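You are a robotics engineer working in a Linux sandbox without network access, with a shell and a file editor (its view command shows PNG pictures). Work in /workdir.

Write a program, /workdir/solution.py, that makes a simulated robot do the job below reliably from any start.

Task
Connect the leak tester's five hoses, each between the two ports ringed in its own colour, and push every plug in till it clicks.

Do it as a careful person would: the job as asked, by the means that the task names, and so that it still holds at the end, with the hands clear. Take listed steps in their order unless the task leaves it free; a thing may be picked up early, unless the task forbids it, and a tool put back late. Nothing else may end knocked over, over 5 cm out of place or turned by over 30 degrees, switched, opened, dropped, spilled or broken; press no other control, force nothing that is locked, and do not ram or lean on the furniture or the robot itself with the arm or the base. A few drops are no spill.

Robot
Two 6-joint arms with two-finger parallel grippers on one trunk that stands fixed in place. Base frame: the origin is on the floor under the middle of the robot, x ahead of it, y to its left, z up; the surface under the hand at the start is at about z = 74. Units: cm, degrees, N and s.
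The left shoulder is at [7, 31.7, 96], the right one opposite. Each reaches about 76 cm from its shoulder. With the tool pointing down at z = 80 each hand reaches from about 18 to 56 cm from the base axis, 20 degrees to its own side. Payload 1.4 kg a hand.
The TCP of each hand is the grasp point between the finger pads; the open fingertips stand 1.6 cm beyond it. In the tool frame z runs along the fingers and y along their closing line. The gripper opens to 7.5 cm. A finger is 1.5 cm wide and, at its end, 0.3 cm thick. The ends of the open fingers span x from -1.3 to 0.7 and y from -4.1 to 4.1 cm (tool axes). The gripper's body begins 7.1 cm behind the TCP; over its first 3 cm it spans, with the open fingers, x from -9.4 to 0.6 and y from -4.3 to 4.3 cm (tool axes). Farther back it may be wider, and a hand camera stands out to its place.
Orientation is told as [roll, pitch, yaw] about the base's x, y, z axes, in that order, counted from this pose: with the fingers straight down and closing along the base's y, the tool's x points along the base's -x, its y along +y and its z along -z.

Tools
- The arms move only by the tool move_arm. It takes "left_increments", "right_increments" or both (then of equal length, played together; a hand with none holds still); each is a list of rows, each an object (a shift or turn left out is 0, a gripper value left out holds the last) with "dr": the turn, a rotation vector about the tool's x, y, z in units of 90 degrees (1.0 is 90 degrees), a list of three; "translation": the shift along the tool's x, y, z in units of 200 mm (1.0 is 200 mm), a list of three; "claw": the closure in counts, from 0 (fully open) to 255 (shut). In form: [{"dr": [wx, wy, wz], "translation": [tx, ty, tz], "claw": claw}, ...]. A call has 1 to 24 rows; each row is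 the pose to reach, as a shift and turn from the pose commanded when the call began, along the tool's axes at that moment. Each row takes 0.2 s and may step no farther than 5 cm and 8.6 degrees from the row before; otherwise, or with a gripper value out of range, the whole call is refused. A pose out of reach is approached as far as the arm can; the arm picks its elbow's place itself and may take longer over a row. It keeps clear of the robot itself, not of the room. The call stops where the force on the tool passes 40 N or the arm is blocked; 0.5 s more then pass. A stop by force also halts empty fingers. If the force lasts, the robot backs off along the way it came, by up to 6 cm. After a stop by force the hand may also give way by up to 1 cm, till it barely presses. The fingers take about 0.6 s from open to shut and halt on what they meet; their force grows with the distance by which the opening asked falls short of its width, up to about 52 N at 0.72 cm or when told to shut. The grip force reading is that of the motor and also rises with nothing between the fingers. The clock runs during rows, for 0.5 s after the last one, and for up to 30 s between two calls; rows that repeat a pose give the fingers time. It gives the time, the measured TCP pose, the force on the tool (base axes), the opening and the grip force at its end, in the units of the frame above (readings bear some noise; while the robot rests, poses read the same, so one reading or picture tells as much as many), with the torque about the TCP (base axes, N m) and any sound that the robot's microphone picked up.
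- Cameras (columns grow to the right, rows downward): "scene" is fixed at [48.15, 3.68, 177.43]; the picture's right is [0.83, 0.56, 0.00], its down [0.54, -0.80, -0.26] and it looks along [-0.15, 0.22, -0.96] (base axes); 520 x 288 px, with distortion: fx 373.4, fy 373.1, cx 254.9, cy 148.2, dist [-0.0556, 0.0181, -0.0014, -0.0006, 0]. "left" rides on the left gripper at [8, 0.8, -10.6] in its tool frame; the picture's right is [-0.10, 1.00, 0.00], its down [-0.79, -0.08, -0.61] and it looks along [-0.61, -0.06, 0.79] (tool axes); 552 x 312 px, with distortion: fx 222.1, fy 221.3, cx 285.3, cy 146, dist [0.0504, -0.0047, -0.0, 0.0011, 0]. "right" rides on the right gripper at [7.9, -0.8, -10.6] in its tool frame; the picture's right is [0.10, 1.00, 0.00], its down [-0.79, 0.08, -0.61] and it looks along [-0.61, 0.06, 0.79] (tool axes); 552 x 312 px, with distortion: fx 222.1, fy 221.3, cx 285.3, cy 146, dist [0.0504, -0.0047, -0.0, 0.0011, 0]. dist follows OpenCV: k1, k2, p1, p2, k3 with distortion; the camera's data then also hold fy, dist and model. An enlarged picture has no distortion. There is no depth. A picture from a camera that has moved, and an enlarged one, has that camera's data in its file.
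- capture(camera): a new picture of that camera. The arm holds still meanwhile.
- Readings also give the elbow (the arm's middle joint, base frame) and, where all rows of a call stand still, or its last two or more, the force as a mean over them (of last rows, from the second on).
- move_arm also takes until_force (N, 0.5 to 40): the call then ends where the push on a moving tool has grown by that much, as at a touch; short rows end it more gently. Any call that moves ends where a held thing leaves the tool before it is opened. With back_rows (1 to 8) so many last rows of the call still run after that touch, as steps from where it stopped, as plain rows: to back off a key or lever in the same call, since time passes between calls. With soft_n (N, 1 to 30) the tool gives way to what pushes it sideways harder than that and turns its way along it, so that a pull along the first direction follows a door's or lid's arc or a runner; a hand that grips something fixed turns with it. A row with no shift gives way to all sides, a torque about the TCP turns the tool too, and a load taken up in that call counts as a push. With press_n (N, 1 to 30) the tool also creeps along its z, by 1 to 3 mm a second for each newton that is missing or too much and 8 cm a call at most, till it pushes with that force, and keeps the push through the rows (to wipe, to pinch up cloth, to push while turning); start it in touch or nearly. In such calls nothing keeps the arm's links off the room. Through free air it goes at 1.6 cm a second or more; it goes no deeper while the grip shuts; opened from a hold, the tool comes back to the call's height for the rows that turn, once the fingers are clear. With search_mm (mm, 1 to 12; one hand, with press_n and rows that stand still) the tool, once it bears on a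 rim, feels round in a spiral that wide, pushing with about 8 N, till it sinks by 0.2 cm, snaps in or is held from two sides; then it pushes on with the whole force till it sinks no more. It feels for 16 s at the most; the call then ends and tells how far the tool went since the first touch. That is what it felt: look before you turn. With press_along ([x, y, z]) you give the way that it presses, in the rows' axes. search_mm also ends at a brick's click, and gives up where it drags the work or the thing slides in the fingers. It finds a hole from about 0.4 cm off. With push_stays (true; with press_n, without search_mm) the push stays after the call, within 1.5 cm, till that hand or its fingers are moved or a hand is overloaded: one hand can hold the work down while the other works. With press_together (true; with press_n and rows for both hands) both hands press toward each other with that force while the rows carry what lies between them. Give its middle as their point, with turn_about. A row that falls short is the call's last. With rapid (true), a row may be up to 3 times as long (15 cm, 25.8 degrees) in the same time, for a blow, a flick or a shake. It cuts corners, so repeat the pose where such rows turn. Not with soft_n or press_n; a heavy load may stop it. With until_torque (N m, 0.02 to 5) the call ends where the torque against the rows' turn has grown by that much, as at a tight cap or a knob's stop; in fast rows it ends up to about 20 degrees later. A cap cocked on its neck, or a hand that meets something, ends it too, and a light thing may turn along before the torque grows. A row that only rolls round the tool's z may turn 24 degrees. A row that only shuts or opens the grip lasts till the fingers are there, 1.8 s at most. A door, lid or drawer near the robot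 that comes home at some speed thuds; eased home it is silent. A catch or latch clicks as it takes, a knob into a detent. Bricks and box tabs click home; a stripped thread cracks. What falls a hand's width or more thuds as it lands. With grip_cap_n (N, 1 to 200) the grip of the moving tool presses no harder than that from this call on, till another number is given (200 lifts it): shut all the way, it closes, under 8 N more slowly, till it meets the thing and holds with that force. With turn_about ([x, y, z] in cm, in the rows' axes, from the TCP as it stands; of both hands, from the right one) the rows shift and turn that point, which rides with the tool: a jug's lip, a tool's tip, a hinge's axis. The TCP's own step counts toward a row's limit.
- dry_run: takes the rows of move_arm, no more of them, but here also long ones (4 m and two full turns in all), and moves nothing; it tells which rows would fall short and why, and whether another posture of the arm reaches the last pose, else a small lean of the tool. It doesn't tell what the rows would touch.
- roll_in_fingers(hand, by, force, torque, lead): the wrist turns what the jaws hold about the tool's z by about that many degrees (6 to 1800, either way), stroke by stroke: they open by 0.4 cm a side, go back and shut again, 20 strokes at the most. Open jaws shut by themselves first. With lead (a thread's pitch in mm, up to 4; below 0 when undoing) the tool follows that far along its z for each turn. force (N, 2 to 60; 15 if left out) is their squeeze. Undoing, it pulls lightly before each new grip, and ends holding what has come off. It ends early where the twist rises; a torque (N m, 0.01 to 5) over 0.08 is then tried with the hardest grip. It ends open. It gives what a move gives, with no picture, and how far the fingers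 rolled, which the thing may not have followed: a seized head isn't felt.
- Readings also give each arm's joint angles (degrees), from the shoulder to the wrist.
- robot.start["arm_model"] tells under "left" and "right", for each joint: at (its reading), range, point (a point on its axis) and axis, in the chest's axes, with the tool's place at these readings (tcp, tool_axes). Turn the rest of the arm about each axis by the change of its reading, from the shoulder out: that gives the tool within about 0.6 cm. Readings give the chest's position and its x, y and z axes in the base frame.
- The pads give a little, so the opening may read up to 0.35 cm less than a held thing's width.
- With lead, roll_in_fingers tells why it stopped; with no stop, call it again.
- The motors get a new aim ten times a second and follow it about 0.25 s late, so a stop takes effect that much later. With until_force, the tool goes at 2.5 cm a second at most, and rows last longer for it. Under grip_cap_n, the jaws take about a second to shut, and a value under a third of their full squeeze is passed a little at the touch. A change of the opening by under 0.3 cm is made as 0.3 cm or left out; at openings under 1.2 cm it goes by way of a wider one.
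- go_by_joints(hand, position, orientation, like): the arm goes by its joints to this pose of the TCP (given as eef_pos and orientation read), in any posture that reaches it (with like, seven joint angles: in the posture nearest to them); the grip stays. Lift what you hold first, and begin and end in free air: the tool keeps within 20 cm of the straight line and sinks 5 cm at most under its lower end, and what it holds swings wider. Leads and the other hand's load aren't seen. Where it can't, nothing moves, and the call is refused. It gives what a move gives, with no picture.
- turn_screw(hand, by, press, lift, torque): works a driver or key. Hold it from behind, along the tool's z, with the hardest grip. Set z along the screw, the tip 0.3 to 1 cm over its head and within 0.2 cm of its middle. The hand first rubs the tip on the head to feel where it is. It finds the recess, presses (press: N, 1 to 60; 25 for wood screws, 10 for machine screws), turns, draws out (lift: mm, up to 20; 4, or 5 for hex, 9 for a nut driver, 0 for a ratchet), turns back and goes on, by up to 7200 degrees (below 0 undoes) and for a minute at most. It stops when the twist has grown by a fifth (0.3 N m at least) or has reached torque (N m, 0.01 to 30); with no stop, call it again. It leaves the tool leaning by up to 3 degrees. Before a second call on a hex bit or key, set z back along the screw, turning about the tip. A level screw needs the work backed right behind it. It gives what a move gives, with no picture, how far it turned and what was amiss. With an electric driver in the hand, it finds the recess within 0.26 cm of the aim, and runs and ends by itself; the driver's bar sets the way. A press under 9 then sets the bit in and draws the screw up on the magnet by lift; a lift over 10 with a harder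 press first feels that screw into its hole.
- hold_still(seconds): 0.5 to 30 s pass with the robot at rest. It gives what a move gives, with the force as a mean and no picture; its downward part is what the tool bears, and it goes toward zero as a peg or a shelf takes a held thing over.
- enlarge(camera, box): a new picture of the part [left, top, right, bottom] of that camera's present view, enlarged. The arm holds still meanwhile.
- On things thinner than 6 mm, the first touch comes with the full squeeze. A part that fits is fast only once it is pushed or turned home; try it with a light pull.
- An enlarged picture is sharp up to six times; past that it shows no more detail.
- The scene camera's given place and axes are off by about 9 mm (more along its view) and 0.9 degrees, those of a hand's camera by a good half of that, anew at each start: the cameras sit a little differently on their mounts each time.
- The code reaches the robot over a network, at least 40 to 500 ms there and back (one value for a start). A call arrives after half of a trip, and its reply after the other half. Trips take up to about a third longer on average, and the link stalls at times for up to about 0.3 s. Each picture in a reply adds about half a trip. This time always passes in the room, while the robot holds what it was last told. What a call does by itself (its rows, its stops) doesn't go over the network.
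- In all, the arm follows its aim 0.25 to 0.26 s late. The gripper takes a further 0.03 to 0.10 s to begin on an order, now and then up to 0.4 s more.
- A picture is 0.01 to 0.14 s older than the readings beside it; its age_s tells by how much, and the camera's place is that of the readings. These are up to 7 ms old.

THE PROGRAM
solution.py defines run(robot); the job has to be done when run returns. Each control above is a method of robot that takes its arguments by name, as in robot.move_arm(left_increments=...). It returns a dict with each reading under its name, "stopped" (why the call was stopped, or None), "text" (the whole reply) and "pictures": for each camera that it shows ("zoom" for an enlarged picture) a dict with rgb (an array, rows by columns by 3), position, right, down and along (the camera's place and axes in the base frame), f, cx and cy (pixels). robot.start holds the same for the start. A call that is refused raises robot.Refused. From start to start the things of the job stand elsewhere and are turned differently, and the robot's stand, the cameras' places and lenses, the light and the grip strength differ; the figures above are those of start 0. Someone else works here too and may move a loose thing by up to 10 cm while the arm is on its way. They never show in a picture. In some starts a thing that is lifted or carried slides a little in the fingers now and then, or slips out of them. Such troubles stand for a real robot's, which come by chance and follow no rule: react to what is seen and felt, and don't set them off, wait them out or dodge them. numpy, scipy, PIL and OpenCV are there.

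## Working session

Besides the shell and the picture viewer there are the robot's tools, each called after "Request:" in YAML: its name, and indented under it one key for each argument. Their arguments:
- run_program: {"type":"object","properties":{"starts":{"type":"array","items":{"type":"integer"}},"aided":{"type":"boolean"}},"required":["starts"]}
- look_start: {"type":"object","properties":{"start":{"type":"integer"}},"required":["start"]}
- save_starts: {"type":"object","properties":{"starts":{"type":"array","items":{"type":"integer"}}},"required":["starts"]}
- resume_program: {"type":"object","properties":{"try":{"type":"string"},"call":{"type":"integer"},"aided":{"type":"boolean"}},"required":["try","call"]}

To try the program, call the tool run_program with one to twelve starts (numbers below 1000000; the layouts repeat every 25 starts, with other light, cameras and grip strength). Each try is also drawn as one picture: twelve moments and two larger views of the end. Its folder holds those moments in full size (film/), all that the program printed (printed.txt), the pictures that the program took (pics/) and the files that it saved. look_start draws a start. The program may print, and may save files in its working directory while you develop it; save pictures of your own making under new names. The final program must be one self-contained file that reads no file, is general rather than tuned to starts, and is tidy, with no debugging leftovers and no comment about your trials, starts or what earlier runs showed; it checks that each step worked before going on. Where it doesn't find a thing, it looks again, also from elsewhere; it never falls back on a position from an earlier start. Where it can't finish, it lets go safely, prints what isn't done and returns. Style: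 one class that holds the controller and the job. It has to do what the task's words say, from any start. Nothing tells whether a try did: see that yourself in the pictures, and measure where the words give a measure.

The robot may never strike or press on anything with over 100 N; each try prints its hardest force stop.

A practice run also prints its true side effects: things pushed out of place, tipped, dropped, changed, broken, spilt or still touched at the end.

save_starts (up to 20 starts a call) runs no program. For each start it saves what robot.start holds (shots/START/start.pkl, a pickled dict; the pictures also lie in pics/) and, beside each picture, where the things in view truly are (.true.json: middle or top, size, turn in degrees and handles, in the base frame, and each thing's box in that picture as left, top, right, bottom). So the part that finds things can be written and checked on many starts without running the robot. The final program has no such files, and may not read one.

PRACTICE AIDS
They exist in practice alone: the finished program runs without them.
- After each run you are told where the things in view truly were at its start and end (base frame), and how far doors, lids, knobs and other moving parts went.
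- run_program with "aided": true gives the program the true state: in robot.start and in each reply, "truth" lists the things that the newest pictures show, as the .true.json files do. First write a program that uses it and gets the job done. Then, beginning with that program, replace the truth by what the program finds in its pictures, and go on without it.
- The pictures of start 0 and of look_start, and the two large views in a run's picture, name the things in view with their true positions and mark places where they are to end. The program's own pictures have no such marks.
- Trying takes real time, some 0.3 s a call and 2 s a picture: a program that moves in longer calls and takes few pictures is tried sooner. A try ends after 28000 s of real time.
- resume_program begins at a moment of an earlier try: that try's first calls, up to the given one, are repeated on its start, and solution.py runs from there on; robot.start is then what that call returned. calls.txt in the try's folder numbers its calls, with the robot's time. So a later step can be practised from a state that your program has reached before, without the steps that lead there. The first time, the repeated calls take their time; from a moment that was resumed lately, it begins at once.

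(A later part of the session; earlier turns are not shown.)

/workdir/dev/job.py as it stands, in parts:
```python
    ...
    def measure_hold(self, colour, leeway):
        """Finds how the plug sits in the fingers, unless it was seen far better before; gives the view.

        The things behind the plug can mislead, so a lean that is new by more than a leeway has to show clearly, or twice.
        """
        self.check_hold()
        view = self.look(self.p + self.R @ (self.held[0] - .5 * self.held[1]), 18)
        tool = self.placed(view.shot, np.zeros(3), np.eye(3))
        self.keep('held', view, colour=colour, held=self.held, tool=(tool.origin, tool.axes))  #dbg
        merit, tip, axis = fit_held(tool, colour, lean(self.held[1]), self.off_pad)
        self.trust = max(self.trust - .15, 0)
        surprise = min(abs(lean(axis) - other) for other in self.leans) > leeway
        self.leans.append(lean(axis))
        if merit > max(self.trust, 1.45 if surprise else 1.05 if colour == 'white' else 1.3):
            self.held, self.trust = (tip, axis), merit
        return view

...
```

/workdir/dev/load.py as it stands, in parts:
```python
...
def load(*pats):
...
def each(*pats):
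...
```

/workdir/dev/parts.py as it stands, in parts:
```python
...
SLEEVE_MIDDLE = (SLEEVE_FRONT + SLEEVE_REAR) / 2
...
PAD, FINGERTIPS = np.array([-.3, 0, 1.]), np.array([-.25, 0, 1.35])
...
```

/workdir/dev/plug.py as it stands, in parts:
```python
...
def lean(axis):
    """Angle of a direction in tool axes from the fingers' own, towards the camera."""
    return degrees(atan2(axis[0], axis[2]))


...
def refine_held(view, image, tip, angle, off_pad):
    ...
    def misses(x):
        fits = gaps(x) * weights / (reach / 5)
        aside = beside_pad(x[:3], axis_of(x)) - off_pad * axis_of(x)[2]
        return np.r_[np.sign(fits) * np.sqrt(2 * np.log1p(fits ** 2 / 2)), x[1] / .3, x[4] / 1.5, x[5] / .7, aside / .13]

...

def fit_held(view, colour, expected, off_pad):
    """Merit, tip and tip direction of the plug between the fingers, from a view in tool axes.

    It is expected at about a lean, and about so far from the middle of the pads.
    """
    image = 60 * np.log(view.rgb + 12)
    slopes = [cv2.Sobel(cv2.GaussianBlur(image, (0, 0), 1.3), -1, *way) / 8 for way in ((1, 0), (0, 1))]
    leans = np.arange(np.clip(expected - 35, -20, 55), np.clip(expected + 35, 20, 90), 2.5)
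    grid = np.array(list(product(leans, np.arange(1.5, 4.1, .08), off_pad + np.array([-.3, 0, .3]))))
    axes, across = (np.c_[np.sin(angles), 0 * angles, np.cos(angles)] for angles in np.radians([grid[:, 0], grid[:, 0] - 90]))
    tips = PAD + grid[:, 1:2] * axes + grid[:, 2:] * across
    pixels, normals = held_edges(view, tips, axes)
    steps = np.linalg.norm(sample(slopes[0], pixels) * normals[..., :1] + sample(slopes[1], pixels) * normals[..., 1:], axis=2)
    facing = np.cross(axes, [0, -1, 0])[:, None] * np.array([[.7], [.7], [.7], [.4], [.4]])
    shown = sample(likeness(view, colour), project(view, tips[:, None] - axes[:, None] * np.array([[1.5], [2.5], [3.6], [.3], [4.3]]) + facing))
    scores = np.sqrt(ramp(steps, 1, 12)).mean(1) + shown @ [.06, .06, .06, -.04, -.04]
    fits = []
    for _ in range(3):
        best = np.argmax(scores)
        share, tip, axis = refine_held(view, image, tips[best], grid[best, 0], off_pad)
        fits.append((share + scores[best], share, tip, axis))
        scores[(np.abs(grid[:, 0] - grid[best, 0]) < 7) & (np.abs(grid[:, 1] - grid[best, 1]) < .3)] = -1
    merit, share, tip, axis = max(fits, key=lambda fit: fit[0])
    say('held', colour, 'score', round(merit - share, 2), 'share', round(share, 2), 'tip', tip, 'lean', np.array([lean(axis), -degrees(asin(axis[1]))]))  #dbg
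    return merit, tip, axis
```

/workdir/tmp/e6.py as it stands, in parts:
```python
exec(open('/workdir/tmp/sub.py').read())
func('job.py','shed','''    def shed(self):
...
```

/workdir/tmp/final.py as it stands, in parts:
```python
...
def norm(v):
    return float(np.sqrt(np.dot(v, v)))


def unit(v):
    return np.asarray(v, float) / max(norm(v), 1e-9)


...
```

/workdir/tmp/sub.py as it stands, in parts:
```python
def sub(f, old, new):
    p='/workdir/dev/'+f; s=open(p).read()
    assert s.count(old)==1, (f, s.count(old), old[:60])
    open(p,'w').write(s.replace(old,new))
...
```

```bash
cd /workdir; cat dev/core.py; cat dev/parts.py
```

```text
class HoseJob:
    """Drives one arm, sees through its camera and does the job."""

    def __init__(self, robot):
        self.robot = robot
        self.reply = robot.start
        self.side = None
        self.tester = self.home = self.wall = None
        self.arranged = False
        self.ports = {}
        self.table = NOMINAL_TABLE
        self.gains = np.ones(3, np.float32)
        self.seated = set()
        self.heard = set()
        self.colour, self.held, self.trust, self.off_pad = None, None, 0, 0.
        self.leans, self.clutter, self.tried = [], [], []
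        self.setbacks = self.pivots = self.restarts = 0
        self.expected = None

    # ------------------------------------------------------------- the arm

    def use_arm(self, side):
        self.side = side
        self.arm = make_arm(self.robot.start['arm_model'][side], np.array(self.robot.start['chest position']))
        self.offsets, self.mount = np.zeros(6), np.zeros(6)
        self.sag, self.travel_sense = np.zeros(6), np.zeros(6)
        self.claw = 0
        picture = self.robot.start['pictures'][side]
        self.lens = self.in_tool_axes(picture, self.robot.start)
        self.take_reply(self.reply)
        self.reset_command()

    def read_pose(self, reply):
        angles = reply[self.side + '_orientation']
        return np.array(reply[self.side + '_eef_pos']), Rotation.from_euler('xyz', angles, degrees=True).as_matrix() @ TOOL_DOWN

    def take_reply(self, reply):
        """Keeps a reply's readings: q as read, p and R as they truly are."""
        self.reply = reply
        self.q = inverse(self.arm, *self.read_pose(reply))
        self.p, self.R = forward(self.arm, self.q + self.offsets)[:2]
        self.opening = reply[self.side + '_opening']
        for sound in re.findall('snap|pop', ' '.join(re.findall('^heard.*', reply.get('text', ''), re.M))):
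            self.heard = self.heard - {'snap'} | {sound}

    def reset_command(self):
        """Makes the commanded pose known again: the arm is sent to where it is."""
        self.command = self.read_pose(self.reply)
        self.sag = np.zeros(6)
        try:
            self.take_reply(self.robot.go_by_joints(
                hand=self.side, position=list(self.reply[self.side + '_eef_pos']),
                orientation=list(self.reply[self.side + '_orientation']), like=list(self.reply[self.side + '_joint angles'])))
        except self.robot.Refused as error:  #dbg
            say('reset refused', error)  #dbg
        except self.robot.Refused:
            pass

    def joints_for(self, p, R):
        return inverse(self.arm, p, R) - self.offsets

    def path(self, start, goal):
        """Joint readings at short steps to a goal: on a straight line where the joints allow it."""
        first, last = forward(self.arm, start)[0], forward(self.arm, goal)[0]
        shares = np.linspace(0, 1, int(max(norm(last - first) / 2, np.abs(goal - start).max() / 5)) + 2)[1:]
        by_joints = [start + (goal - start) * share for share in shares]
        straight = [inverse(self.arm, first + (last - first) * share, forward(self.arm, q)[1]) for share, q in zip(shares, by_joints)]
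        least = min(joint_margin(self.arm, start), joint_margin(self.arm, goal), 3) - .5
        return straight if all(joint_margin(self.arm, q) > least for q in straight) else by_joints

    def drive(self, *goals, step=4., **options):
        """Commands joint readings one after the other and eases to a halt; a stop is an error."""
        path = [inverse(self.arm, *self.command)]
        for goal in goals:
            path += self.path(path[-1], within_limits(self.arm, goal))
        poses = [forward(self.arm, q)[:2] for q in path]
        spans = [max(norm(b[0] - a[0]) / step, norm(to_vector(a[1].T @ b[1])) / min(7.5, 2 + 2 * step), np.abs(q - before).max() / 8, 1e-6)
                 for a, b, before, q in zip(poses, poses[1:], path, path[1:])]
        along = np.r_[0, np.cumsum(spans)]
        to_go = np.cumsum(np.r_[0, .2, .45, .7, np.ones(int(along[-1]))])
        stations = along[-1] - to_go[to_go < along[-1]][::-1]
        poses = [forward(self.arm, q)[:2] for q in np.transpose([np.interp(stations, along, joint) for joint in np.transpose(path)])]
        while poses:
            batch, poses = poses[:24], poses[24:]
            rows, self.command = self.rows_to(batch), batch[-1]
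            if not self.move(rows, **options):
                return

    def rows_to(self, poses):
        p, R = self.command
        return [dict(dr=list(to_vector(R.T @ b) / 90), translation=list(R.T @ (a - p) / 20), claw=self.claw) for a, b in poses]

    def fell_short(self, reply):
        return any(line.startswith(f'{self.side} hand ') and 'short' in line for line in reply['text'].splitlines())

    def can_press(self, p, R, force):
        """Whether the robot lets the hand come down to a pose and press on with a force."""
        goal, above = self.joints_for(p, R), self.joints_for(p + 10 * UP, R)
        stops = [(self.q + above) / 2, above, goal, goal + self.give_way(goal, -force * UP, p)]
        rows = self.rows_to([forward(self.arm, q)[:2] for q in stops])
        return not self.fell_short(self.robot.dry_run(**{self.side + '_increments': rows}))

    def move(self, rows, **options):
        """Plays rows; tells whether the arm could follow all of them."""
        self.take_reply(self.robot.move_arm(**{self.side + '_increments': rows}, **options))
        self.trace('move')  #dbg
        reason, short = self.reply['stopped'], self.fell_short(self.reply)
        if reason or short:
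            self.reset_command()
        if reason:
            raise RuntimeError(f'the arm stopped: {reason}')
        return not short

    def pause(self, seconds=.5):
        self.take_reply(self.robot.hold_still(seconds=seconds))

    def give_way(self, q, force, point):
        """How far the soft joints give when the tool presses with a force at a point."""
        _, _, axes, points = forward(self.arm, q + self.offsets)
        return np.degrees(np.cross(axes, (point - points) / 100) @ force / JOINT_STIFFNESS)

    def go(self, p, R, via=(), step=4., push=None, **options):
        """One move to a true pose, with the joints' friction, sag and give allowed for.

        push is a force to press with and its point.
        """
        if norm(p - self.p) > 6:
            self.sag = np.zeros(6)
        goal = self.joints_for(p, R)
        stops = [self.joints_for(*pose) for pose in via]
        error = goal - (stops[-1] if stops else self.q)
        self.travel_sense = np.where(np.abs(error) > .12, np.sign(error), .8 * self.travel_sense)
        lead = self.sag + (0 if push is None else self.give_way(goal, *push))
        self.drive(*[q + lead for q in stops], goal + lead + self.travel_sense * JOINT_FRICTION, step=step, **options)
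        say('  . err', self.robot.n, push is not None, *np.r_[goal - self.q, self.travel_sense, self.sag, self.q].round(2))  #dbg
        return goal - self.q

    def settle(self, p, R, tolerance=.15, tries=5, point=PAD, via=(), step=4.):
        """Moves through free air until a point of the tool is where it should be; gives up if it is held back."""
        def miss():
            return self.p + self.R @ point - p - R @ point

        before = np.zeros(3)
        for _ in range(tries):
            error = self.go(p, R, via, step)
            via = ()
            if norm(miss()) > 1.5:
                self.pause()
                error = self.joints_for(p, R) - self.q
            if norm(miss()) < tolerance:
                return True
            if norm(miss()) > 2.5:
                self.reset_command()
            elif norm(miss()) > .4 and norm(miss() - before) < .15 * norm(before):
                say('held back', miss())  #dbg
                break
            else:
                self.sag = self.sag + .55 * error * min(.8 / norm(miss()), 1) * (np.abs(error) > .12)
            before = miss()
        if norm(miss()) > .5:
            self.sag = np.zeros(6)
        return False

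    def set_grip(self, opening, force=200):
        self.claw = claw_for(opening)
        self.move([dict(claw=self.claw)], grip_cap_n=force)

    # ------------------------------------------------------------ the room

    def on_tester(self, local):
        origin, yaw = self.tester
        return origin + np.asarray(local, float) @ turn(UP, yaw).T

    def tester_local(self, points):
        origin, yaw = self.tester
        return (points - origin) @ turn(UP, yaw)

    def port(self, key):
        return self.on_tester(PORTS[key])

    def open_ports(self, colour):
        return [self.ports[row, colour] for row in (BLOCKS, MANIFOLD) if self.ports[row, colour] not in self.seated]

    def unfinished(self):
        return [colour for colour in COLOURS if self.open_ports(colour)]

    def begun(self):
        """Colours of the hoses that have one end seated."""
        return [colour for colour in COLOURS if self.seated and len(self.open_ports(colour)) == 1]

    def own_side(self):
        """The side of the tester that the arm stands on: 1 or -1."""
        return np.sign(self.arm.points[0][1])

    def lane(self, colour):
        return PORTS[self.ports[BLOCKS, colour]][1]

    def hose_side(self, colour):
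        """The side of a hose's manifold port that its block stands on: 1 or -1."""
        lane = PORTS[self.ports[MANIFOLD, colour]][1]
        return np.sign(self.lane(colour) - lane) or (1 if lane < 0 else -1)

    def clearance(self, points, margin=.3, hoses=False):
        """Height of each point over the table, the wall, the shelf, the tester, its seated plugs and, if asked, their arches."""
        floor = np.maximum(self.table, tops(SHELF_BOX, points, 1.5))
        if self.tester:
            boxes = [(x - .7, x + .7, y - .7, y + .7, z + 4) for x, y, z in (PORTS[key] for key in self.seated)]
            if hoses and self.seated:
                lanes = [PORTS[key][1] for key in self.seated]
                boxes.append((-1, 8.5, min(lanes), max(lanes), ARCH_TOP))
                boxes += [(7.5, 26, self.lane(colour) - 2, self.lane(colour) + 2, ARCH_TOP) for colour in self.begun()]
            floor = np.maximum(floor, self.tester[0][2] + tops(np.array(list(TESTER_BOXES) + boxes), self.tester_local(points), margin))
        if self.wall:
            floor[(points - self.wall[0]) @ self.wall[1] > -.8] = np.inf
        return points[:, 2] - floor

    def reachable(self, p, R, margin=3.):
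        """Whether the joints allow a pose, with the camera clear of the arm's own base."""
        return joint_margin(self.arm, self.joints_for(p, R)) > margin and self.radius(p + R @ self.lens.origin) > BASE_ROOM

    def radius(self, p):
        """Distance from the arm's base to a point, seen from above."""
        return norm((p - self.arm.points[0])[:2])

    def outward(self, p):
        """Heading from the arm's base to a point."""
        return bearing(p - self.arm.points[0])

    def raised(self, p, R, height):
        """The nearest pose within reach that has the pads at a height or above."""
        pad = p + R @ PAD
        away = level(self.outward(pad))
        for drop, back, lean in sorted(product((0, 3, 6, 10), (0, 3, 6, 10, 15), (0, 10, 20, 30)), key=lambda c: c[0] * 3 + c[1] + c[2] / 4):
            axes = turn(cross(away, UP), lean) @ R
            place = pad + UP * max(height - drop - pad[2], 0) - away * back - axes @ PAD
            if self.reachable(place, axes):
                return place, axes
        return p, R

    def travel(self, p, R, height=None, step=4., tolerance=2.5):
        """Goes up, across and down to a pose; over standing hoses it goes higher."""
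        if height is None:
            height = self.table + 11
            if self.begun() or (self.seated and min(self.tester_local(np.array([self.p, p]))[:, 0]) < 18):
                height = self.table + 23
        via = [self.raised(self.p, self.R, height), self.raised(p, R, height)]
        return self.settle(p, R, tolerance, 4, via=via, step=step)

    # ---------------------------------------------------------- the camera

    def in_tool_axes(self, picture, reply):
        p, R = self.read_pose(reply)
        return SimpleNamespace(rgb=picture['rgb'].astype(np.float32), f=picture['f'], centre=np.array([picture['cx'], picture['cy']]),
                               origin=R.T @ (picture['position'] - p),
                               axes=R.T @ orthonormal([picture['right'], picture['down'], picture['along']]))

    def placed(self, shot, p, R, mount=None):
        """The view of a picture that was taken with the tool at a true pose."""
        mount = self.mount if mount is None else mount
        return SimpleNamespace(rgb=shot.rgb, f=shot.f, centre=shot.centre, shot=shot,
                               origin=p + R @ (shot.origin + mount[:3]), axes=R @ from_vector(mount[3:]) @ shot.axes)

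    def look(self, target=None, width=None):
        """A picture without distortion, taken at rest: all of the view, or so many cm of it around a point."""
        size = np.array(self.lens.rgb.shape[1::-1])
        half, middle = size / 2, size / 2
        if target is not None:
            view = self.placed(self.lens, self.p, self.R)
            depth = (target - view.origin) @ view.axes[:, 2]
            half = half * np.clip(view.f * width / depth / size[0], 1 / 6, 1)
            middle = np.clip(project(view, target), half, size - half)
        box = [int(round(v)) for v in np.r_[middle - half, middle + half]]
        for _ in range(4):
            picture = self.robot.enlarge(camera=self.side, box=box)
            self.seen(picture)  #dbg
            shot = self.in_tool_axes(picture['pictures']['zoom'], self.reply)
            if norm(shot.origin - self.lens.origin) < .4 and norm(to_vector(shot.axes @ self.lens.axes.T)) < .3:
                break
            say('  . drift', shot.origin - self.lens.origin, to_vector(shot.axes @ self.lens.axes.T))  #dbg
            self.pause()
        shot.origin, shot.axes, shot.rgb = self.lens.origin, self.lens.axes, shot.rgb * self.gains
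        return self.placed(shot, self.p, self.R)

    def balance(self, view):
        """Sets the white balance by a view that shows mostly the table."""
        white = np.median(view.rgb.reshape(-1, 3), 0) / self.gains * WHITE_OVER_TABLE
        gains = np.float32(white.min() / white)
        view.rgb, self.gains = view.rgb * gains / self.gains, gains

    def viewpoint(self, target, wishes, room=3.):
        """The first wished pose (heading, tilt, roll, distance) that can show a point above the fingers."""
        for heading, tilt, roll, distance in wishes:
            R = attitude(heading, tilt, roll)
            p = target - R @ (self.lens.origin + distance * SIGHT)
            points = p + hand_points(self.opening) @ R.T
            if self.reachable(p, R) and self.clearance(points, 2, True).min() > room:
                return p, R
        return None

    # ---------------------------------------------------------- the tester

    def rest_pose(self, swung=50):
        """High up, to the arm's own side."""
        heading = swung * np.sign(self.arm.points[0][1])
        R = attitude(heading + 180, -10)
        return np.r_[self.arm.points[0][:2] + 24 * level(heading)[:2], self.table + 30], R

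    def search_tester(self, swung):
        """Looks for the tester with this arm's camera, and turns towards any rings on its side."""
        base = self.arm.points[0]
        heading = swung * np.sign(base[1])
        pose = np.r_[base[:2] + 20 * level(heading)[:2], self.table + 23], attitude(heading + 180, 10)
        for shift, tilts in ((0, (10, 20, 30)), (-3, (20, 30, 10)), (2, (0, 10, 20)), (0, ())):
            self.travel(*pose)
            rings = [ring for ring in find_rings(self.look()) if abs(ring[1][2] - self.table - PORT_HEIGHT) < 5]
            found = fit_tester(rings)
            say('search', self.side, swung, len(rings), found and found[:2])  #dbg
            if found:
                self.tester, self.ports = found[:2], found[2]
                return True
            if len(rings) < 2 or np.mean([place[1] for _, place in rings]) / base[1] < .3:
                break
            middle = np.mean([place for _, place in rings], 0) + [shift, 0, 0]
            pose = self.viewpoint(middle, [(180, t, 0, d) for d in (29, 26, 23, 20) for t in tilts], 9) or pose
        return False

    def find_tester(self):
        """Picks the arm that has the tester in front of it and parks the other."""
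        for side in ('left', 'right'):
            self.use_arm(side)
            self.travel(*self.rest_pose(), height=self.table + 28)
        for swung, side in product((0, -25, 25), ('left', 'right')):
            self.use_arm(side)
            if self.search_tester(swung):
                return
            self.travel(*self.rest_pose(), height=self.table + 28)
        raise RuntimeError('the tester was not found')

    def match_rings(self, rings, within):
        """Pairs seen rings with ports, by colour and by the shift that suits most of them."""
        pairs = [(self.ports[row, colour], place) for colour, place in rings for row in (MANIFOLD, BLOCKS)
                 if (row, colour) in self.ports and abs(place[2] - self.tester[0][2]) < 4]
        shifts = [(place - self.on_tester(PORTS[key]))[:2] for key, place in pairs]
        groups = [[pair for pair, other in zip(pairs, shifts) if norm(other - shift) < 2.5]
                  for shift in sorted(shifts, key=norm) if norm(shift) < within]
        return max(groups, key=len, default=[])

    def calibrate(self):
        """Finds the joints' offsets, the camera's true seat and the tester's pose from views of the rings."""
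        sightings = []
        wishes = [(180, 15, 0), (180, 35, 0), (150, 20, 22), (110, 20, 0), (110, 0, -20), (150, 5, -20), (180, 0, 0),
                  (210, 5, 20), (250, 0, 20), (250, 20, 0), (210, 20, -22)]
        for heading, tilt, roll in wishes:
            pose = self.viewpoint(self.on_tester([3.75, 0, 0]), [(heading, tilt + more, roll, d) for more in (0, 10, -10) for d in (25, 21)])
            if pose:
                self.settle(*pose, 2.5, 1, via=[self.raised(*pose, self.table + 14)])
                view = self.look()
                pairs = self.match_rings(find_rings(view), 6)
                say('calib', heading, tilt, roll, len(pairs))  #dbg
                if len(pairs) >= 3:
                    sightings.append((self.q, view.shot, [PORTS[key] for key, _ in pairs], project(view, np.array([p for _, p in pairs]))))
        if len(sightings) < 4:
            raise RuntimeError('too few views of the rings to calibrate the arm')
        origin = np.r_[self.tester[0][:2], self.table + PORT_HEIGHT]
        spread = np.array([.01, .6, .6, 2, 2, 2] + [.45, .25, .8] + [.5] * 3 + [9, 9, .3, 9])

        def misses(x):
            values, found = x * spread, [x]
            for q, shot, ports, pixels in sightings:
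                view = self.placed(shot, *forward(self.arm, q + values[:6])[:2], values[6:12])
                places = origin + values[12:15] + np.array(ports) @ turn(UP, self.tester[1] + values[15]).T
                found.append((project(view, places) - pixels).ravel() / (.008 * shot.f))
            return np.concatenate(found)

        fit = least_squares(misses, np.zeros(16), loss='soft_l1', f_scale=2)
        values = fit.x * spread
        self.offsets, self.mount = values[:6], values[6:12]
        self.tester = origin + values[12:15], self.tester[1] + values[15]
        self.table = self.tester[0][2] - PORT_HEIGHT
        self.p, self.R = forward(self.arm, self.q + self.offsets)[:2]
        say('calibrated', values[:12], self.tester, 'rms', np.std(fit.fun[16:]))  #dbg


# ------------------------------------------------------ the things and the hand

COLOURS = ('red', 'yellow', 'green', 'blue', 'white')
MANIFOLD, BLOCKS = 0, 1

# The tester's frame starts at the middle port of the manifold; x runs towards the blocks.
PITCH = 7.
PORTS = {(row, k): np.array([7.5 * row, PITCH * (k - 2), 1. * row]) for row in (MANIFOLD, BLOCKS) for k in range(5)}
RING_RADIUS = 1.61
PORT_HEIGHT = 4.6
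CHAMBER_RADIUS, CHAMBER_AXIS, CAP_FACE, ARCH_TOP = 1.4, -2., 20.1, 14.
# Boxes: x from, x to, y from, y to, top.
TESTER_BOXES = np.array([(-3, 20.6, -21.8, 18.2, -3.4), (-2.2, 2.2, -21.8, 17.5, 0)]
                        + [(5.3, 9.7, y - 2.2, y + 2.2, 1) for y in PITCH * np.arange(-2, 3)]
                        + [(9.7, CAP_FACE, y - 1.4, y + 1.4, -.6) for y in PITCH * np.arange(-2, 3)])
TESTER_MIDDLE = np.array([8.8, -1.8, 0])
SHELF_BOX = np.array([(-30, 16., -43.2, 43.2, 86.)])
SHELF_ROOM, BASE_ROOM, EASY_PLACE, LONGEST_SLIDE = 23., 12., 24.5, 4.4
HANG_REACH, EASY_REACH, PINCH_REACH = 56.5, 60.5, 64.

# Places on a plug are told by their distance from its tip.
SLEEVE_RADIUS, SLEEVE_FRONT, SLEEVE_REAR, NIPPLE_RADIUS = .7, 1.2, 3.9, .38
SLEEVE_MIDDLE = (SLEEVE_FRONT + SLEEVE_REAR) / 2
# Edges of a held plug: place, radius, angle round from the camera, and whether the edge is a rim.
HELD_EDGES = np.array(
    [(s, NIPPLE_RADIUS, a, 0) for s in np.linspace(.2, .5, 4) for a in (-90, 90)]
    + [(s, .65, a, 0) for s in np.linspace(1.7, 3.6, 6) for a in (-80, 80)]
    + [(s, .87 - .115 * s, a, 0) for s in np.linspace(4.25, 4.55, 4) for a in (-90, 90)]
    + [(s, radius, a, 1) for s, radius, wide, count in ((.125, NIPPLE_RADIUS, 55, 6), (1.22, .655, 70, 11), (3.9, .65, 65, 11), (4.625, .338, 45, 5))
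       for a in np.linspace(-wide, wide, count)])
GRIP_PLACE, GRASP_OPENING, SLEEVE_GRIP, DEEP_GRIP = 2.7, 2.6, (1.05, 1.52), 1.205
FLAT_GIVE = .12
HOSE_RADIUS, PINCH_OPENING = .33, 2.8
UPRIGHT_LEANS = {MANIFOLD: (-5., 45.), BLOCKS: (-12., 37.)}
PAD, FINGERTIPS = np.array([-.3, 0, 1.]), np.array([-.25, 0, 1.35])
SIGHT = unit([-.36, 0, 1])

TIME_LIMIT, MOST_MISHAPS = 3600, 40
NOMINAL_TABLE = 74.
WHITE_OVER_TABLE = np.array([1, 1.05, 1.17])
JOINT_STIFFNESS = np.array([80., 80, 80, 10, 10, 10])
JOINT_FRICTION = np.array([.28, .6, .38, .18, .32, .3])


def claw_for(opening):
    return int(np.clip(255 * (1 - opening / 7.5), 0, 255))


def hand_points(opening):
    """Points on the fingers, the gripper's body and the camera, in tool axes."""
    points = [(x, side * (opening / 2 + thick), 1.6 - back)
              for back in (0, .7, 1.5, 2.5, 4, 6) for x in (-.9 - .9 * back, -.3 - .4 * back, .4)
              for thick in (0, .3 + .34 * back) for side in (-1, 1)]
    points += [(x, side * (opening / 2 + thick), -5.3) for x in (-9.4, -7.8) for thick in (0, 1.5, 3) for side in (-1, 1)]
    points += product((-9.4, -6, -3, .6), (-4.3, 0, 4.3), (-7.1, -10.1))
    points += product((6.5, 9.5), (-2, 2), (-9, -12))
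    return np.array(points)


def tops(boxes, points, margin):
    """Height of the highest box under each point."""
    x, y = points[:, :1], points[:, 1:2]
    over = (x > boxes[:, 0] - margin) & (x < boxes[:, 1] + margin) & (y > boxes[:, 2] - margin) & (y < boxes[:, 3] + margin)
    return np.where(over, boxes[:, 4], -np.inf).max(1)
```

```bash
cd /workdir; grep -E "^(held|calibrated|ring|gauged|picked|pivot|TROUBLE)" runs/042_start160/log.txt | grep -v "^pivot" | head -40; echo; grep -E "^(held|calibrated|ring|gauged|picked|TROUBLE)" runs/042_start158/log.txt | head -30; echo;  grep -E "^(held|calibrated|ring|gauged|picked|TROUBLE)" runs/042_start157/log.txt | head -20; for s in 152 157 168 161 150 163 172 159 160 158 170 174; do echo -n "$s "; grep ^calibrated runs/042_start$s/log.txt | cut -c1-110; done
```

```text
calibrated [ 0.    0.1  -0.05  0.36 -2.    0.13  0.39  0.55  0.54  0.12 -0.   -0.35] (array([18.24, 39.26, 78.81]), np.float64(0.3654907162644945)) rms 1.9385320859053692
picked 1.28 [1.85 0.   2.09] 65
held blue score 0.67 share 0.48 tip [1.77 0.01 2.56] lean [53.68 -1.91]
held blue score 0.65 share 0.45 tip [ 0.01 -0.    3.55] lean [15.99 -1.09]
held blue score 0.7 share 0.39 tip [ 0.01 -0.04  3.64] lean [17.39 -0.68]
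ring [ 0.75 -0.1  -0.19] h 180
held blue score 0.71 share 0.45 tip [-0.   -0.03  3.64] lean [17.03 -0.82]
ring [ 0.77 -0.06 -0.2 ] h 180
held blue score 0.62 share 0.52 tip [ 0.26 -0.23  3.47] lean [19.65  1.62]
ring [ 0.77 -0.08 -0.22] h -165
held blue score 0.64 share 0.73 tip [ 0.74 -0.25  3.34] lean [29.36 -0.31]
held blue score 0.69 share 0.77 tip [ 0.79 -0.24  3.27] lean [29.27 -0.43]
ring [ 0.77 -0.04 -0.18] h 145
gauged -0.16 0.31
picked 1.25 [-2.36  0.    2.53] -51
held blue score 0.56 share 0.43 tip [-1.01 -0.08  3.89] lean [-18.05  -2.46]
held blue score 0.5 share 0.34 tip [-0.75  0.01  3.37] lean [-10.89   0.9 ]
ring [ 0.48 -0.1  -0.31] h -125
held blue score 0.51 share 0.33 tip [1.34 0.05 4.08] lean [29.55 -0.03]
ring [ 0.46 -0.14 -0.26] h -125
held blue score 0.53 share 0.45 tip [-1.65 -0.12  4.65] lean [-18.83  -3.99]
ring [ 0.42 -0.11 -0.24] h -100
held blue score 0.61 share 0.43 tip [0.13 0.09 1.6 ] lean [-23.42   0.54]
held blue score 0.51 share 0.39 tip [-0.71 -0.05  3.17] lean [-19.81  -1.39]
ring [ 0.47 -0.17 -0.27] h -125
held blue score 0.59 share 0.44 tip [0.13 0.1  1.57] lean [-23.7    0.43]
held blue score 0.52 share 0.36 tip [ 0.03 -0.01  2.06] lean [-20.91   1.34]
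ring [ 0.47 -0.1  -0.27] h -125
TROUBLE the blue plug does not show in the fingers
picked 1.25 [-2.35  0.    2.58] -50
held blue score 0.52 share 0.39 tip [-0.21 -0.21  3.68] lean [0.49 2.37]
held blue score 0.6 share 0.33 tip [0.2  0.01 4.12] lean [ 9.61 -0.75]
ring [ 0.47 -0.1  -0.28] h -125
held blue score 0.44 share 0.33 tip [-1.56  0.1   4.52] lean [-18.37   0.08]
ring None h -125
held blue score 0.49 share 0.33 tip [-0.22 -0.13  3.77] lean [-3.73  1.51]
ring [ 0.38 -0.07 -0.24] h -95
held blue score 0.54 share 0.36 tip [-0.68 -0.06  3.32] lean [-15.86  -1.83]
held blue score 0.5 share 0.36 tip [ 2.21 -0.21  2.79] lean [55.5   0.73]
ring [ 0.47 -0.19 -0.28] h -125

calibrated [ 0.    0.3   0.47 -0.53 -0.71  0.37 -0.39 -0.1   0.09  0.41 -0.4   0.11] (array([ 33.36, -26.01,  78.7 ]), np.float64(1.3751860258864876)) rms 0.33693905603190727
TROUBLE the yellow hose was missed
picked 1.27 [1.8  0.   2.09] 65
held green score 0.73 share 0.51 tip [ 2.12 -0.06  2.33] lean [60.03  0.86]
held green score 0.61 share 0.52 tip [-0.43 -0.02  3.37] lean [7.58 0.11]
held green score 0.66 share 0.52 tip [ 0.41 -0.1   3.47] lean [20.64  0.34]
ring [ 0.54  0.12 -0.09] h -180
held green score 0.65 share 0.64 tip [-0.33  0.09  3.41] lean [7.66 1.31]
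ring [ 0.58 -0.03 -0.11] h -180
held green score 0.65 share 0.51 tip [-0.43 -0.07  3.31] lean [5.84 1.54]
ring [ 0.59 -0.01 -0.13] h -165
held green score 0.66 share 0.8 tip [1.05 0.21 3.21] lean [33.09 -0.01]
held green score 0.74 share 0.74 tip [1.09 0.22 3.29] lean [35.88 -0.62]
ring [ 0.44  0.07 -0.1 ] h 165
gauged 0.77 -0.55
held green score 0.73 share 0.79 tip [0.6  0.22 3.2 ] lean [13.15 -1.48]
ring [ 0.55 -0.1  -0.12] h -180
gauged -0.07 -0.31
held green score 0.72 share 0.73 tip [1.16 0.21 3.13] lean [34.83 -0.01]
ring [ 0.53  0.13 -0.07] h -165
picked 1.24 [-2.21  0.    2.49] -49
held green score 0.67 share 0.64 tip [0.12 0.18 3.97] lean [ 1.97 -0.89]
held green score 0.49 share 0.55 tip [-0.76 -0.02  2.74] lean [-18.12   1.68]
ring [ 0.15  0.2  -0.13] h 125
gauged 0.82 -0.8
held green score 0.6 share 0.76 tip [0.44 0.18 3.13] lean [-5.28 -0.37]
ring [ 0.08  0.14 -0.15] h 125
held green score 0.58 share 0.64 tip [0.44 0.18 2.75] lean [-12.04  -1.3 ]
ring [ 0.08  0.31 -0.15] h 140
held green score 0.65 share 0.52 tip [0.37 0.2  3.83] lean [ 4.99 -1.48]

calibrated [ 0.    0.22  0.62  1.2   1.17 -0.08  0.25  0.07  0.26 -0.18 -0.   -0.05] (array([24.25, 36.77, 78.82]), np.float64(2.540933551527405)) rms 1.9403358480469017
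picked 1.26 [1.74 0.   2.05] 65
held green score 1.01 share 0.82 tip [ 1.81 -0.02  2.4 ] lean [60.85 -0.42]
held green score 1.0 share 0.8 tip [0.2  0.   3.52] lean [18.89 -0.68]
held green score 1.08 share 0.82 tip [ 0.12 -0.01  3.73] lean [20.63 -0.61]
ring [ 0.04  0.14 -0.06] h 180
picked 1.23 [-1.92  0.    2.91] -37
held green score 1.02 share 0.79 tip [ 0.58 -0.07  4.04] lean [8.48 0.29]
held green score 0.79 share 0.79 tip [ 0.5  -0.07  4.15] lean [ 8.45 -0.06]
ring [ 0.14 -0.04 -0.17] h 125
gauged 0.34 -0.66
picked 1.26 [1.91 0.   1.88] 70
held blue score 0.99 share 0.73 tip [ 1.91 -0.1   2.39] lean [62.49  1.31]
held blue score 0.96 share 0.82 tip [ 0.03 -0.04  3.71] lean [16.74  0.06]
held blue score 1.04 share 0.85 tip [ 0.02 -0.03  3.7 ] lean [16.35 -0.24]
ring [ 0.24 -0.01 -0.22] h 180
picked 1.23 [-2.43  0.    2.49] -52
held blue score 1.0 share 0.76 tip [0.78 0.01 4.54] lean [ 9.66 -1.2 ]
held blue score 0.79 share 0.67 tip [0.85 0.01 4.45] lean [ 9.95 -1.08]
ring [ 0.09 -0.05 -0.18] h -125
152 calibrated [ 0.    0.2   0.71  1.85 -2.17  2.61 -0.1  -0.31  0.25 -0.04 -0.14  0.09] (array([24.93, 34.83, 78.
157 calibrated [ 0.    0.22  0.62  1.2   1.17 -0.08  0.25  0.07  0.26 -0.18 -0.   -0.05] (array([24.25, 36.77, 78.
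168 calibrated [ 0.    0.3   0.17 -1.17 -0.22  0.9  -0.29  0.27 -0.25  0.09  0.01 -0.14] (array([ 34.97, -26.29,  
161 calibrated [-0.    0.24  0.75  3.79 -0.56 -1.37 -0.06  0.    0.23  0.28 -0.29 -0.08] (array([ 32.15, -27.76,  
150 calibrated [-0.    0.37  0.12 -0.88 -0.14 -0.08 -0.14 -0.16  0.5   0.76  0.23  0.13] (array([17.75, 36.19, 78.
163 calibrated [ 0.    0.33  0.91  1.57  1.63  0.72  0.41  0.2  -0.29 -0.1  -0.14 -0.21] (array([24.02, 38.66, 78.
172 calibrated [ 0.    0.02  0.22 -0.33  0.87  2.41  0.08 -0.24 -0.18  0.4   0.1   0.06] (array([18.78, 34.  , 78.
159 calibrated [-0.    0.03  0.9  -2.15 -0.53  0.14  0.25  0.06 -0.57 -0.28  0.43 -0.06] (array([28.23, 43.63, 78.
160 calibrated [ 0.    0.1  -0.05  0.36 -2.    0.13  0.39  0.55  0.54  0.12 -0.   -0.35] (array([18.24, 39.26, 78.
158 calibrated [ 0.    0.3   0.47 -0.53 -0.71  0.37 -0.39 -0.1   0.09  0.41 -0.4   0.11] (array([ 33.36, -26.01,  
170 calibrated [-0.    0.31  1.07  2.92 -0.7   0.49 -0.68  0.43 -0.12 -0.06 -0.47 -0.24] (array([ 28.7 , -26.18,  
174 calibrated [ 0.   -0.11  0.06 -2.41 -2.23  1.27 -0.13 -0.03  0.36  0.08  0.13 -0.05] (array([17.3 , 36.1 , 78.
```

```bash
cd /workdir; cat > tmp/t48.py <<'E'
import glob,re,numpy as np
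rows=[]
for d in sorted(glob.glob('/workdir/runs/03[6-9]_start*')+glob.glob('/workdir/runs/04*_start*')):
    F=[];m6=None
    try: L=open(d+'/log.txt').read().splitlines()
    except: continue
    for l in L:
        m=re.match(r'held (\w+) score ([-\d.]+) share ([-\d.]+) tip \[(.*?)\]',l)
        if m: F.append((float(m[2]),float(m[3]),*map(float,m[4].split())))
        if l.startswith('calibrated'): m6=np.array(re.search(r'\[(.*?)\]',l)[1].split(),float); rms=float(l.split()[-1])
    if len(F)<5 or m6 is None: continue
    F=np.array(F); g=F[F[:,1]>=.68]
    rows.append((np.median(g[:,3]) if len(g) else np.nan,d[-12:],np.median(F[:,0]),np.median(F[:,1]),len(F),m6[6:9],rms))
for r in sorted(rows,key=lambda r:r[0]): print('y %.2f %s score %.2f share %.2f n %d mount %s rms %.2f'%r)
E
python3 tmp/t48.py
```

```text
y -0.24 042_start160 score 0.56 share 0.39 n 118 mount [0.39 0.55 0.54] rms 1.94
y -0.18 /038_start86 score 0.74 share 0.66 n 54 mount [-0.02  0.15  0.28] rms 2.53
y -0.16 042_start170 score 0.70 share 0.62 n 40 mount [-0.68  0.43 -0.12] rms 0.38
y -0.14 042_start168 score 0.77 share 0.61 n 32 mount [-0.29  0.27 -0.25] rms 0.37
y -0.11 /037_start61 score 0.82 share 0.76 n 71 mount [-0.34  0.09  1.03] rms 0.35
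y -0.09 040_start136 score 0.85 share 0.76 n 31 mount [-0.45 -0.14  0.01] rms 2.51
y -0.09 042_start161 score 0.88 share 0.75 n 31 mount [-0.06  0.    0.23] rms 0.39
y -0.07 /038_start97 score 0.89 share 0.79 n 26 mount [-0.66  0.14  0.06] rms 0.26
y -0.06 038_start120 score 0.92 share 0.75 n 22 mount [ 0.06  0.01 -0.09] rms 0.37
y -0.06 /038_start85 score 0.97 share 0.76 n 27 mount [ 0.08 -0.21  0.45] rms 1.89
y -0.05 /037_start66 score 0.94 share 0.77 n 25 mount [ 0.17  0.2  -1.06] rms 0.38
y -0.05 /038_start92 score 0.92 share 0.74 n 27 mount [-0.86  0.36  0.84] rms 0.23
y -0.04 /038_start88 score 0.94 share 0.75 n 25 mount [-0.19  0.06  0.55] rms 0.36
y -0.04 042_start157 score 0.98 share 0.79 n 26 mount [0.25 0.07 0.26] rms 1.94
y -0.04 /038_start75 score 1.00 share 0.82 n 26 mount [ 0.21  0.11 -0.5 ] rms 0.21
y -0.04 040_start145 score 0.92 share 0.70 n 40 mount [-0.15 -0.   -1.31] rms 0.37
y -0.03 040_start127 score 0.99 share 0.76 n 20 mount [-0.34  0.03 -0.08] rms 2.74
y -0.03 /037_start71 score 1.02 share 0.77 n 26 mount [ 0.76 -0.01 -0.07] rms 2.19
y -0.03 /038_start84 score 0.97 share 0.76 n 26 mount [ 0.16  0.12 -0.79] rms 0.41
y -0.02 /038_start83 score 0.97 share 0.73 n 26 mount [-0.45  0.38 -0.04] rms 0.37
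y -0.02 042_start174 score 0.88 share 0.76 n 50 mount [-0.13 -0.03  0.36] rms 1.99
y -0.01 /037_start52 score 1.03 share 0.73 n 27 mount [-0.01 -0.13  0.47] rms 2.52
y -0.01 /037_start59 score 1.02 share 0.78 n 28 mount [-0.41  0.1  -0.01] rms 0.37
y -0.01 042_start163 score 1.02 share 0.77 n 25 mount [ 0.41  0.2  -0.29] rms 0.35
y 0.00 /037_start53 score 1.00 share 0.80 n 25 mount [ 0.97  0.24 -1.07] rms 0.37
y 0.00 040_start128 score 1.03 share 0.79 n 25 mount [-0.    0.33  0.22] rms 0.37
y 0.00 040_start132 score 1.05 share 0.80 n 20 mount [ 0.05 -0.01 -0.47] rms 0.30
y 0.00 040_start140 score 0.96 share 0.76 n 25 mount [ 0.61 -0.13 -0.37] rms 2.77
y 0.02 040_start146 score 0.97 share 0.77 n 28 mount [-0.14  0.1   0.08] rms 0.31
y 0.03 /037_start63 score 0.95 share 0.75 n 34 mount [ 0.27 -0.13 -0.88] rms 0.37
y 0.03 040_start129 score 0.99 share 0.76 n 27 mount [ 0.07 -0.14 -1.09] rms 0.31
y 0.03 040_start131 score 1.00 share 0.79 n 25 mount [ 0.2   0.05 -0.13] rms 2.07
y 0.03 042_start159 score 0.94 share 0.76 n 27 mount [ 0.25  0.06 -0.57] rms 0.38
y 0.04 /038_start93 score 0.94 share 0.76 n 25 mount [ 0.58 -0.11 -0.25] rms 0.43
y 0.04 040_start144 score 0.99 share 0.79 n 26 mount [-0.23  0.16  0.18] rms 0.21
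y 0.05 /037_start68 score 0.77 share 0.67 n 77 mount [-0.31  0.06 -0.33] rms 0.33
y 0.05 /038_start89 score 0.98 share 0.76 n 26 mount [ 0.02  0.05 -0.03] rms 0.44
y 0.07 /037_start60 score 0.89 share 0.77 n 21 mount [-0.58 -0.21  0.26] rms 0.28
y 0.07 042_start172 score 0.79 share 0.71 n 26 mount [ 0.08 -0.24 -0.18] rms 0.24
y 0.09 /037_start64 score 0.84 share 0.76 n 34 mount [ 0.42 -0.1  -0.29] rms 0.34
y 0.10 /037_start95 score 0.79 share 0.69 n 20 mount [-0.95 -0.26  0.35] rms 0.38
y 0.10 040_start137 score 0.85 share 0.79 n 25 mount [ 0.68  0.05 -0.35] rms 0.34
y 0.10 040_start139 score 0.82 share 0.77 n 25 mount [0.06 0.01 0.24] rms 0.43
y 0.11 042_start150 score 0.84 share 0.80 n 25 mount [-0.14 -0.16  0.5 ] rms 0.25
y 0.12 /037_start50 score 0.76 share 0.76 n 39 mount [-0.09 -0.05 -0.11] rms 0.24
y 0.12 /038_start76 score 0.81 share 0.79 n 26 mount [-0.1  -0.08 -0.69] rms 0.33
y 0.17 042_start152 score 0.70 share 0.64 n 33 mount [-0.1  -0.31  0.25] rms 0.31
y 0.20 042_start158 score 0.62 share 0.52 n 97 mount [-0.39 -0.1   0.09] rms 0.34
```

```bash
cd /workdir; cp -r dev dev_bak14; cat > tmp/e1.py <<'E'
exec(open('/workdir/tmp/sub.py').read())
sub('plug.py','''def fit_held(view, colour, expected, off_pad):
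    """Merit, tip and tip direction of the plug between the fingers, from a view in tool axes.

    It is expected at about a lean, and about so far from the middle of the pads.
    """''','''def fit_held(view, colour, expected, off_pad, midlines):
    """Merit, tip and tip direction of the plug between the fingers, from a view in tool axes.

    It is expected at about a lean, about so far from the middle of the pads, and at one of some places along their closing line.
    """''')
sub('plug.py','''off_pad + np.array([-.3, 0, .3]))))''','''off_pad + np.array([-.3, 0, .3]), midlines)))''')
sub('plug.py','''    tips = PAD + grid[:, 1:2] * axes + grid[:, 2:] * across
''','''    tips = PAD + grid[:, 1:2] * axes + grid[:, 2:3] * across + grid[:, 3:] * [0, 1, 0]
''')
sub('plug.py','''x[1] / .3, x[4] / 1.5''','''(x[1] - tip[1]) / .3, x[4] / 1.5''')
sub('job.py','''        merit, tip, axis = fit_held(tool, colour, lean(self.held[1]), self.off_pad)
''','''        midlines = [np.median(self.midlines)] if len(self.midlines) > 2 else np.arange(-.42, .43, .07)
        merit, tip, axis = fit_held(tool, colour, lean(self.held[1]), self.off_pad, midlines)
        self.midlines += [(tip - SLEEVE_MIDDLE * axis)[1]] * int(merit > 1.45)
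''')
sub('core.py','''        self.leans, self.clutter, self.tried = [], [], []''','''        self.leans, self.midlines, self.clutter, self.tried = [], [], [], []''')
E
cat tmp/sub.py; python3 tmp/e1.py
cat > tmp/t49.py <<'E'
exec(open('/workdir/dev/load.py').read())
say=lambda *a:None
out=[]
for pat in sys.argv[2:]:
  mid=[];rows=[];t0=time.process_time()
  old={};n=0;offp={};op=0.2
  for l in open('/workdir/runs/'+pat+'/log.txt'):
    m=re.match(r'  \. pic (\d+)',l)
    if m: n=int(m[1])
    m=re.match(r'held (\w+) score ([-\d.]+) share ([-\d.]+) tip \[(.*?)\] lean \[\s*([-\d.]+)',l)
    if m: old[n]=(float(m[2])+float(m[3]),float(m[5])); offp[n]=op
    if l.startswith('pivot'): op=.3 if l.split()[1]=='1' else -.15
    if l.startswith('picked'): op=.2
    if l.startswith('gauged'): op=float(l.split()[2])
  for v in each(pat):
    if v.tag!='held' or v.n not in old: continue
    tool=SimpleNamespace(rgb=v.rgb,f=v.f,centre=v.centre,origin=v.tool[0],axes=v.tool[1])
    merit,tip,axis=fit_held(tool,v.colour,lean(v.held[1]),offp[v.n],[np.median(mid)] if len(mid)>2 else np.arange(-.42,.43,.07))
    if merit>1.45: mid.append((tip-SLEEVE_MIDDLE*axis)[1])
    pl=[np.array(x['centre']) for x in v.truth if x['name']==v.colour+' plug']; ho=[x for x in v.truth if x['name']==v.colour+' hose']
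    t=np.nan
    if pl and ho:
        c=min(pl,key=lambda p:norm(p-v.p)); e=min((np.array(x) for x in ho[0]['corners']),key=lambda p:norm(p-c))
        if norm(c-v.p)<6 and 1.9<norm(c-e)<2.7: t=lean(unit(c-e)@v.R)
    rows.append((pat,v.n,v.colour,*old[v.n],merit,lean(axis),t,tip[1]))
    if len(rows)>=40: break
  A=np.array([r[3:] for r in rows]);out+=rows
  print(pat,len(A),'merit %.2f -> %.2f'%(np.median(A[:,0]),np.median(A[:,2])),'wrong %d -> %d'%((abs(A[:,1]-A[:,4])>9).sum(),(abs(A[:,3]-A[:,4])>9).sum()),'weak %d -> %d'%((A[:,0]<1.3).sum(),(A[:,2]<1.3).sum()),'mid',np.round(mid[:5],2),'%.2f'%np.median(mid),'t %.1f'%((time.process_time()-t0)/len(A)),flush=True)
pickle.dump(out,open(sys.argv[1],'wb'))
E
(python3 tmp/t49.py tmp/r49a.pkl 042_start160 042_start170 042_start168 042_start161 042_start157 042_start174 038_start86 > tmp/o49a.txt 2>&1 &) ; python3 tmp/t49.py tmp/r49b.pkl 042_start158 042_start152 042_start150 042_start172 042_start163 042_start159 037_start68 037_start61; sleep 5; cat tmp/o49a.txt
```

```text
def sub(f, old, new):
    p='/workdir/dev/'+f; s=open(p).read()
    assert s.count(old)==1, (f, s.count(old), old[:60])
    open(p,'w').write(s.replace(old,new))
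def func(f, name, new):
    """replace a whole def (method or function) by new text"""
    import re
    p='/workdir/dev/'+f; L=open(p).read().split('\n')
    i=[k for k,l in enumerate(L) if re.match(r'(    )?def %s\('%name,l)]; assert len(i)==1,(name,i); i=i[0]
    ind=len(L[i])-len(L[i].lstrip()); j=i+1
    while j<len(L) and (not L[j].strip() or len(L[j])-len(L[j].lstrip())>ind): j+=1
    while not L[j-1].strip(): j-=1
    L[i:j]=new.strip('\n').split('\n'); open(p,'w').write('\n'.join(L))
Traceback (most recent call last):
  File "/workdir/tmp/t49.py", line 18, in <module>
    merit,tip,axis=fit_held(tool,v.colour,lean(v.held[1]),offp[v.n],[np.median(mid)] if len(mid)>2 else np.arange(-.42,.43,.07))
                   ~~~~~~~~^^^^^^^^^^^^^^^^^^^^^^^^^^^^^^^^^^^^^^^^^^^^^^^^^^^^^^^^^^^^^^^^^^^^^^^^^^^^^^^^^^^^^^^^^^^^^^^^^^^^^
  File "<string>", line 655, in fit_held
  File "<string>", line 224, in sample
cv2.error: OpenCV(4.12.0) /io/opencv/modules/imgproc/src/imgwarp.cpp:1713: error: (-215:Assertion failed) dst.cols < SHRT_MAX && dst.rows < SHRT_MAX && src.cols < SHRT_MAX && src.rows < SHRT_MAX in function 'remap'
Traceback (most recent call last):
  File "/workdir/tmp/t49.py", line 18, in <module>
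    merit,tip,axis=fit_held(tool,v.colour,lean(v.held[1]),offp[v.n],[np.median(mid)] if len(mid)>2 else np.arange(-.42,.43,.07))
                   ~~~~~~~~^^^^^^^^^^^^^^^^^^^^^^^^^^^^^^^^^^^^^^^^^^^^^^^^^^^^^^^^^^^^^^^^^^^^^^^^^^^^^^^^^^^^^^^^^^^^^^^^^^^^^
  File "<string>", line 655, in fit_held
  File "<string>", line 224, in sample
cv2.error: OpenCV(4.12.0) /io/opencv/modules/imgproc/src/imgwarp.cpp:1713: error: (-215:Assertion failed) dst.cols < SHRT_MAX && dst.rows < SHRT_MAX && src.cols < SHRT_MAX && src.rows < SHRT_MAX in function 'remap'
```

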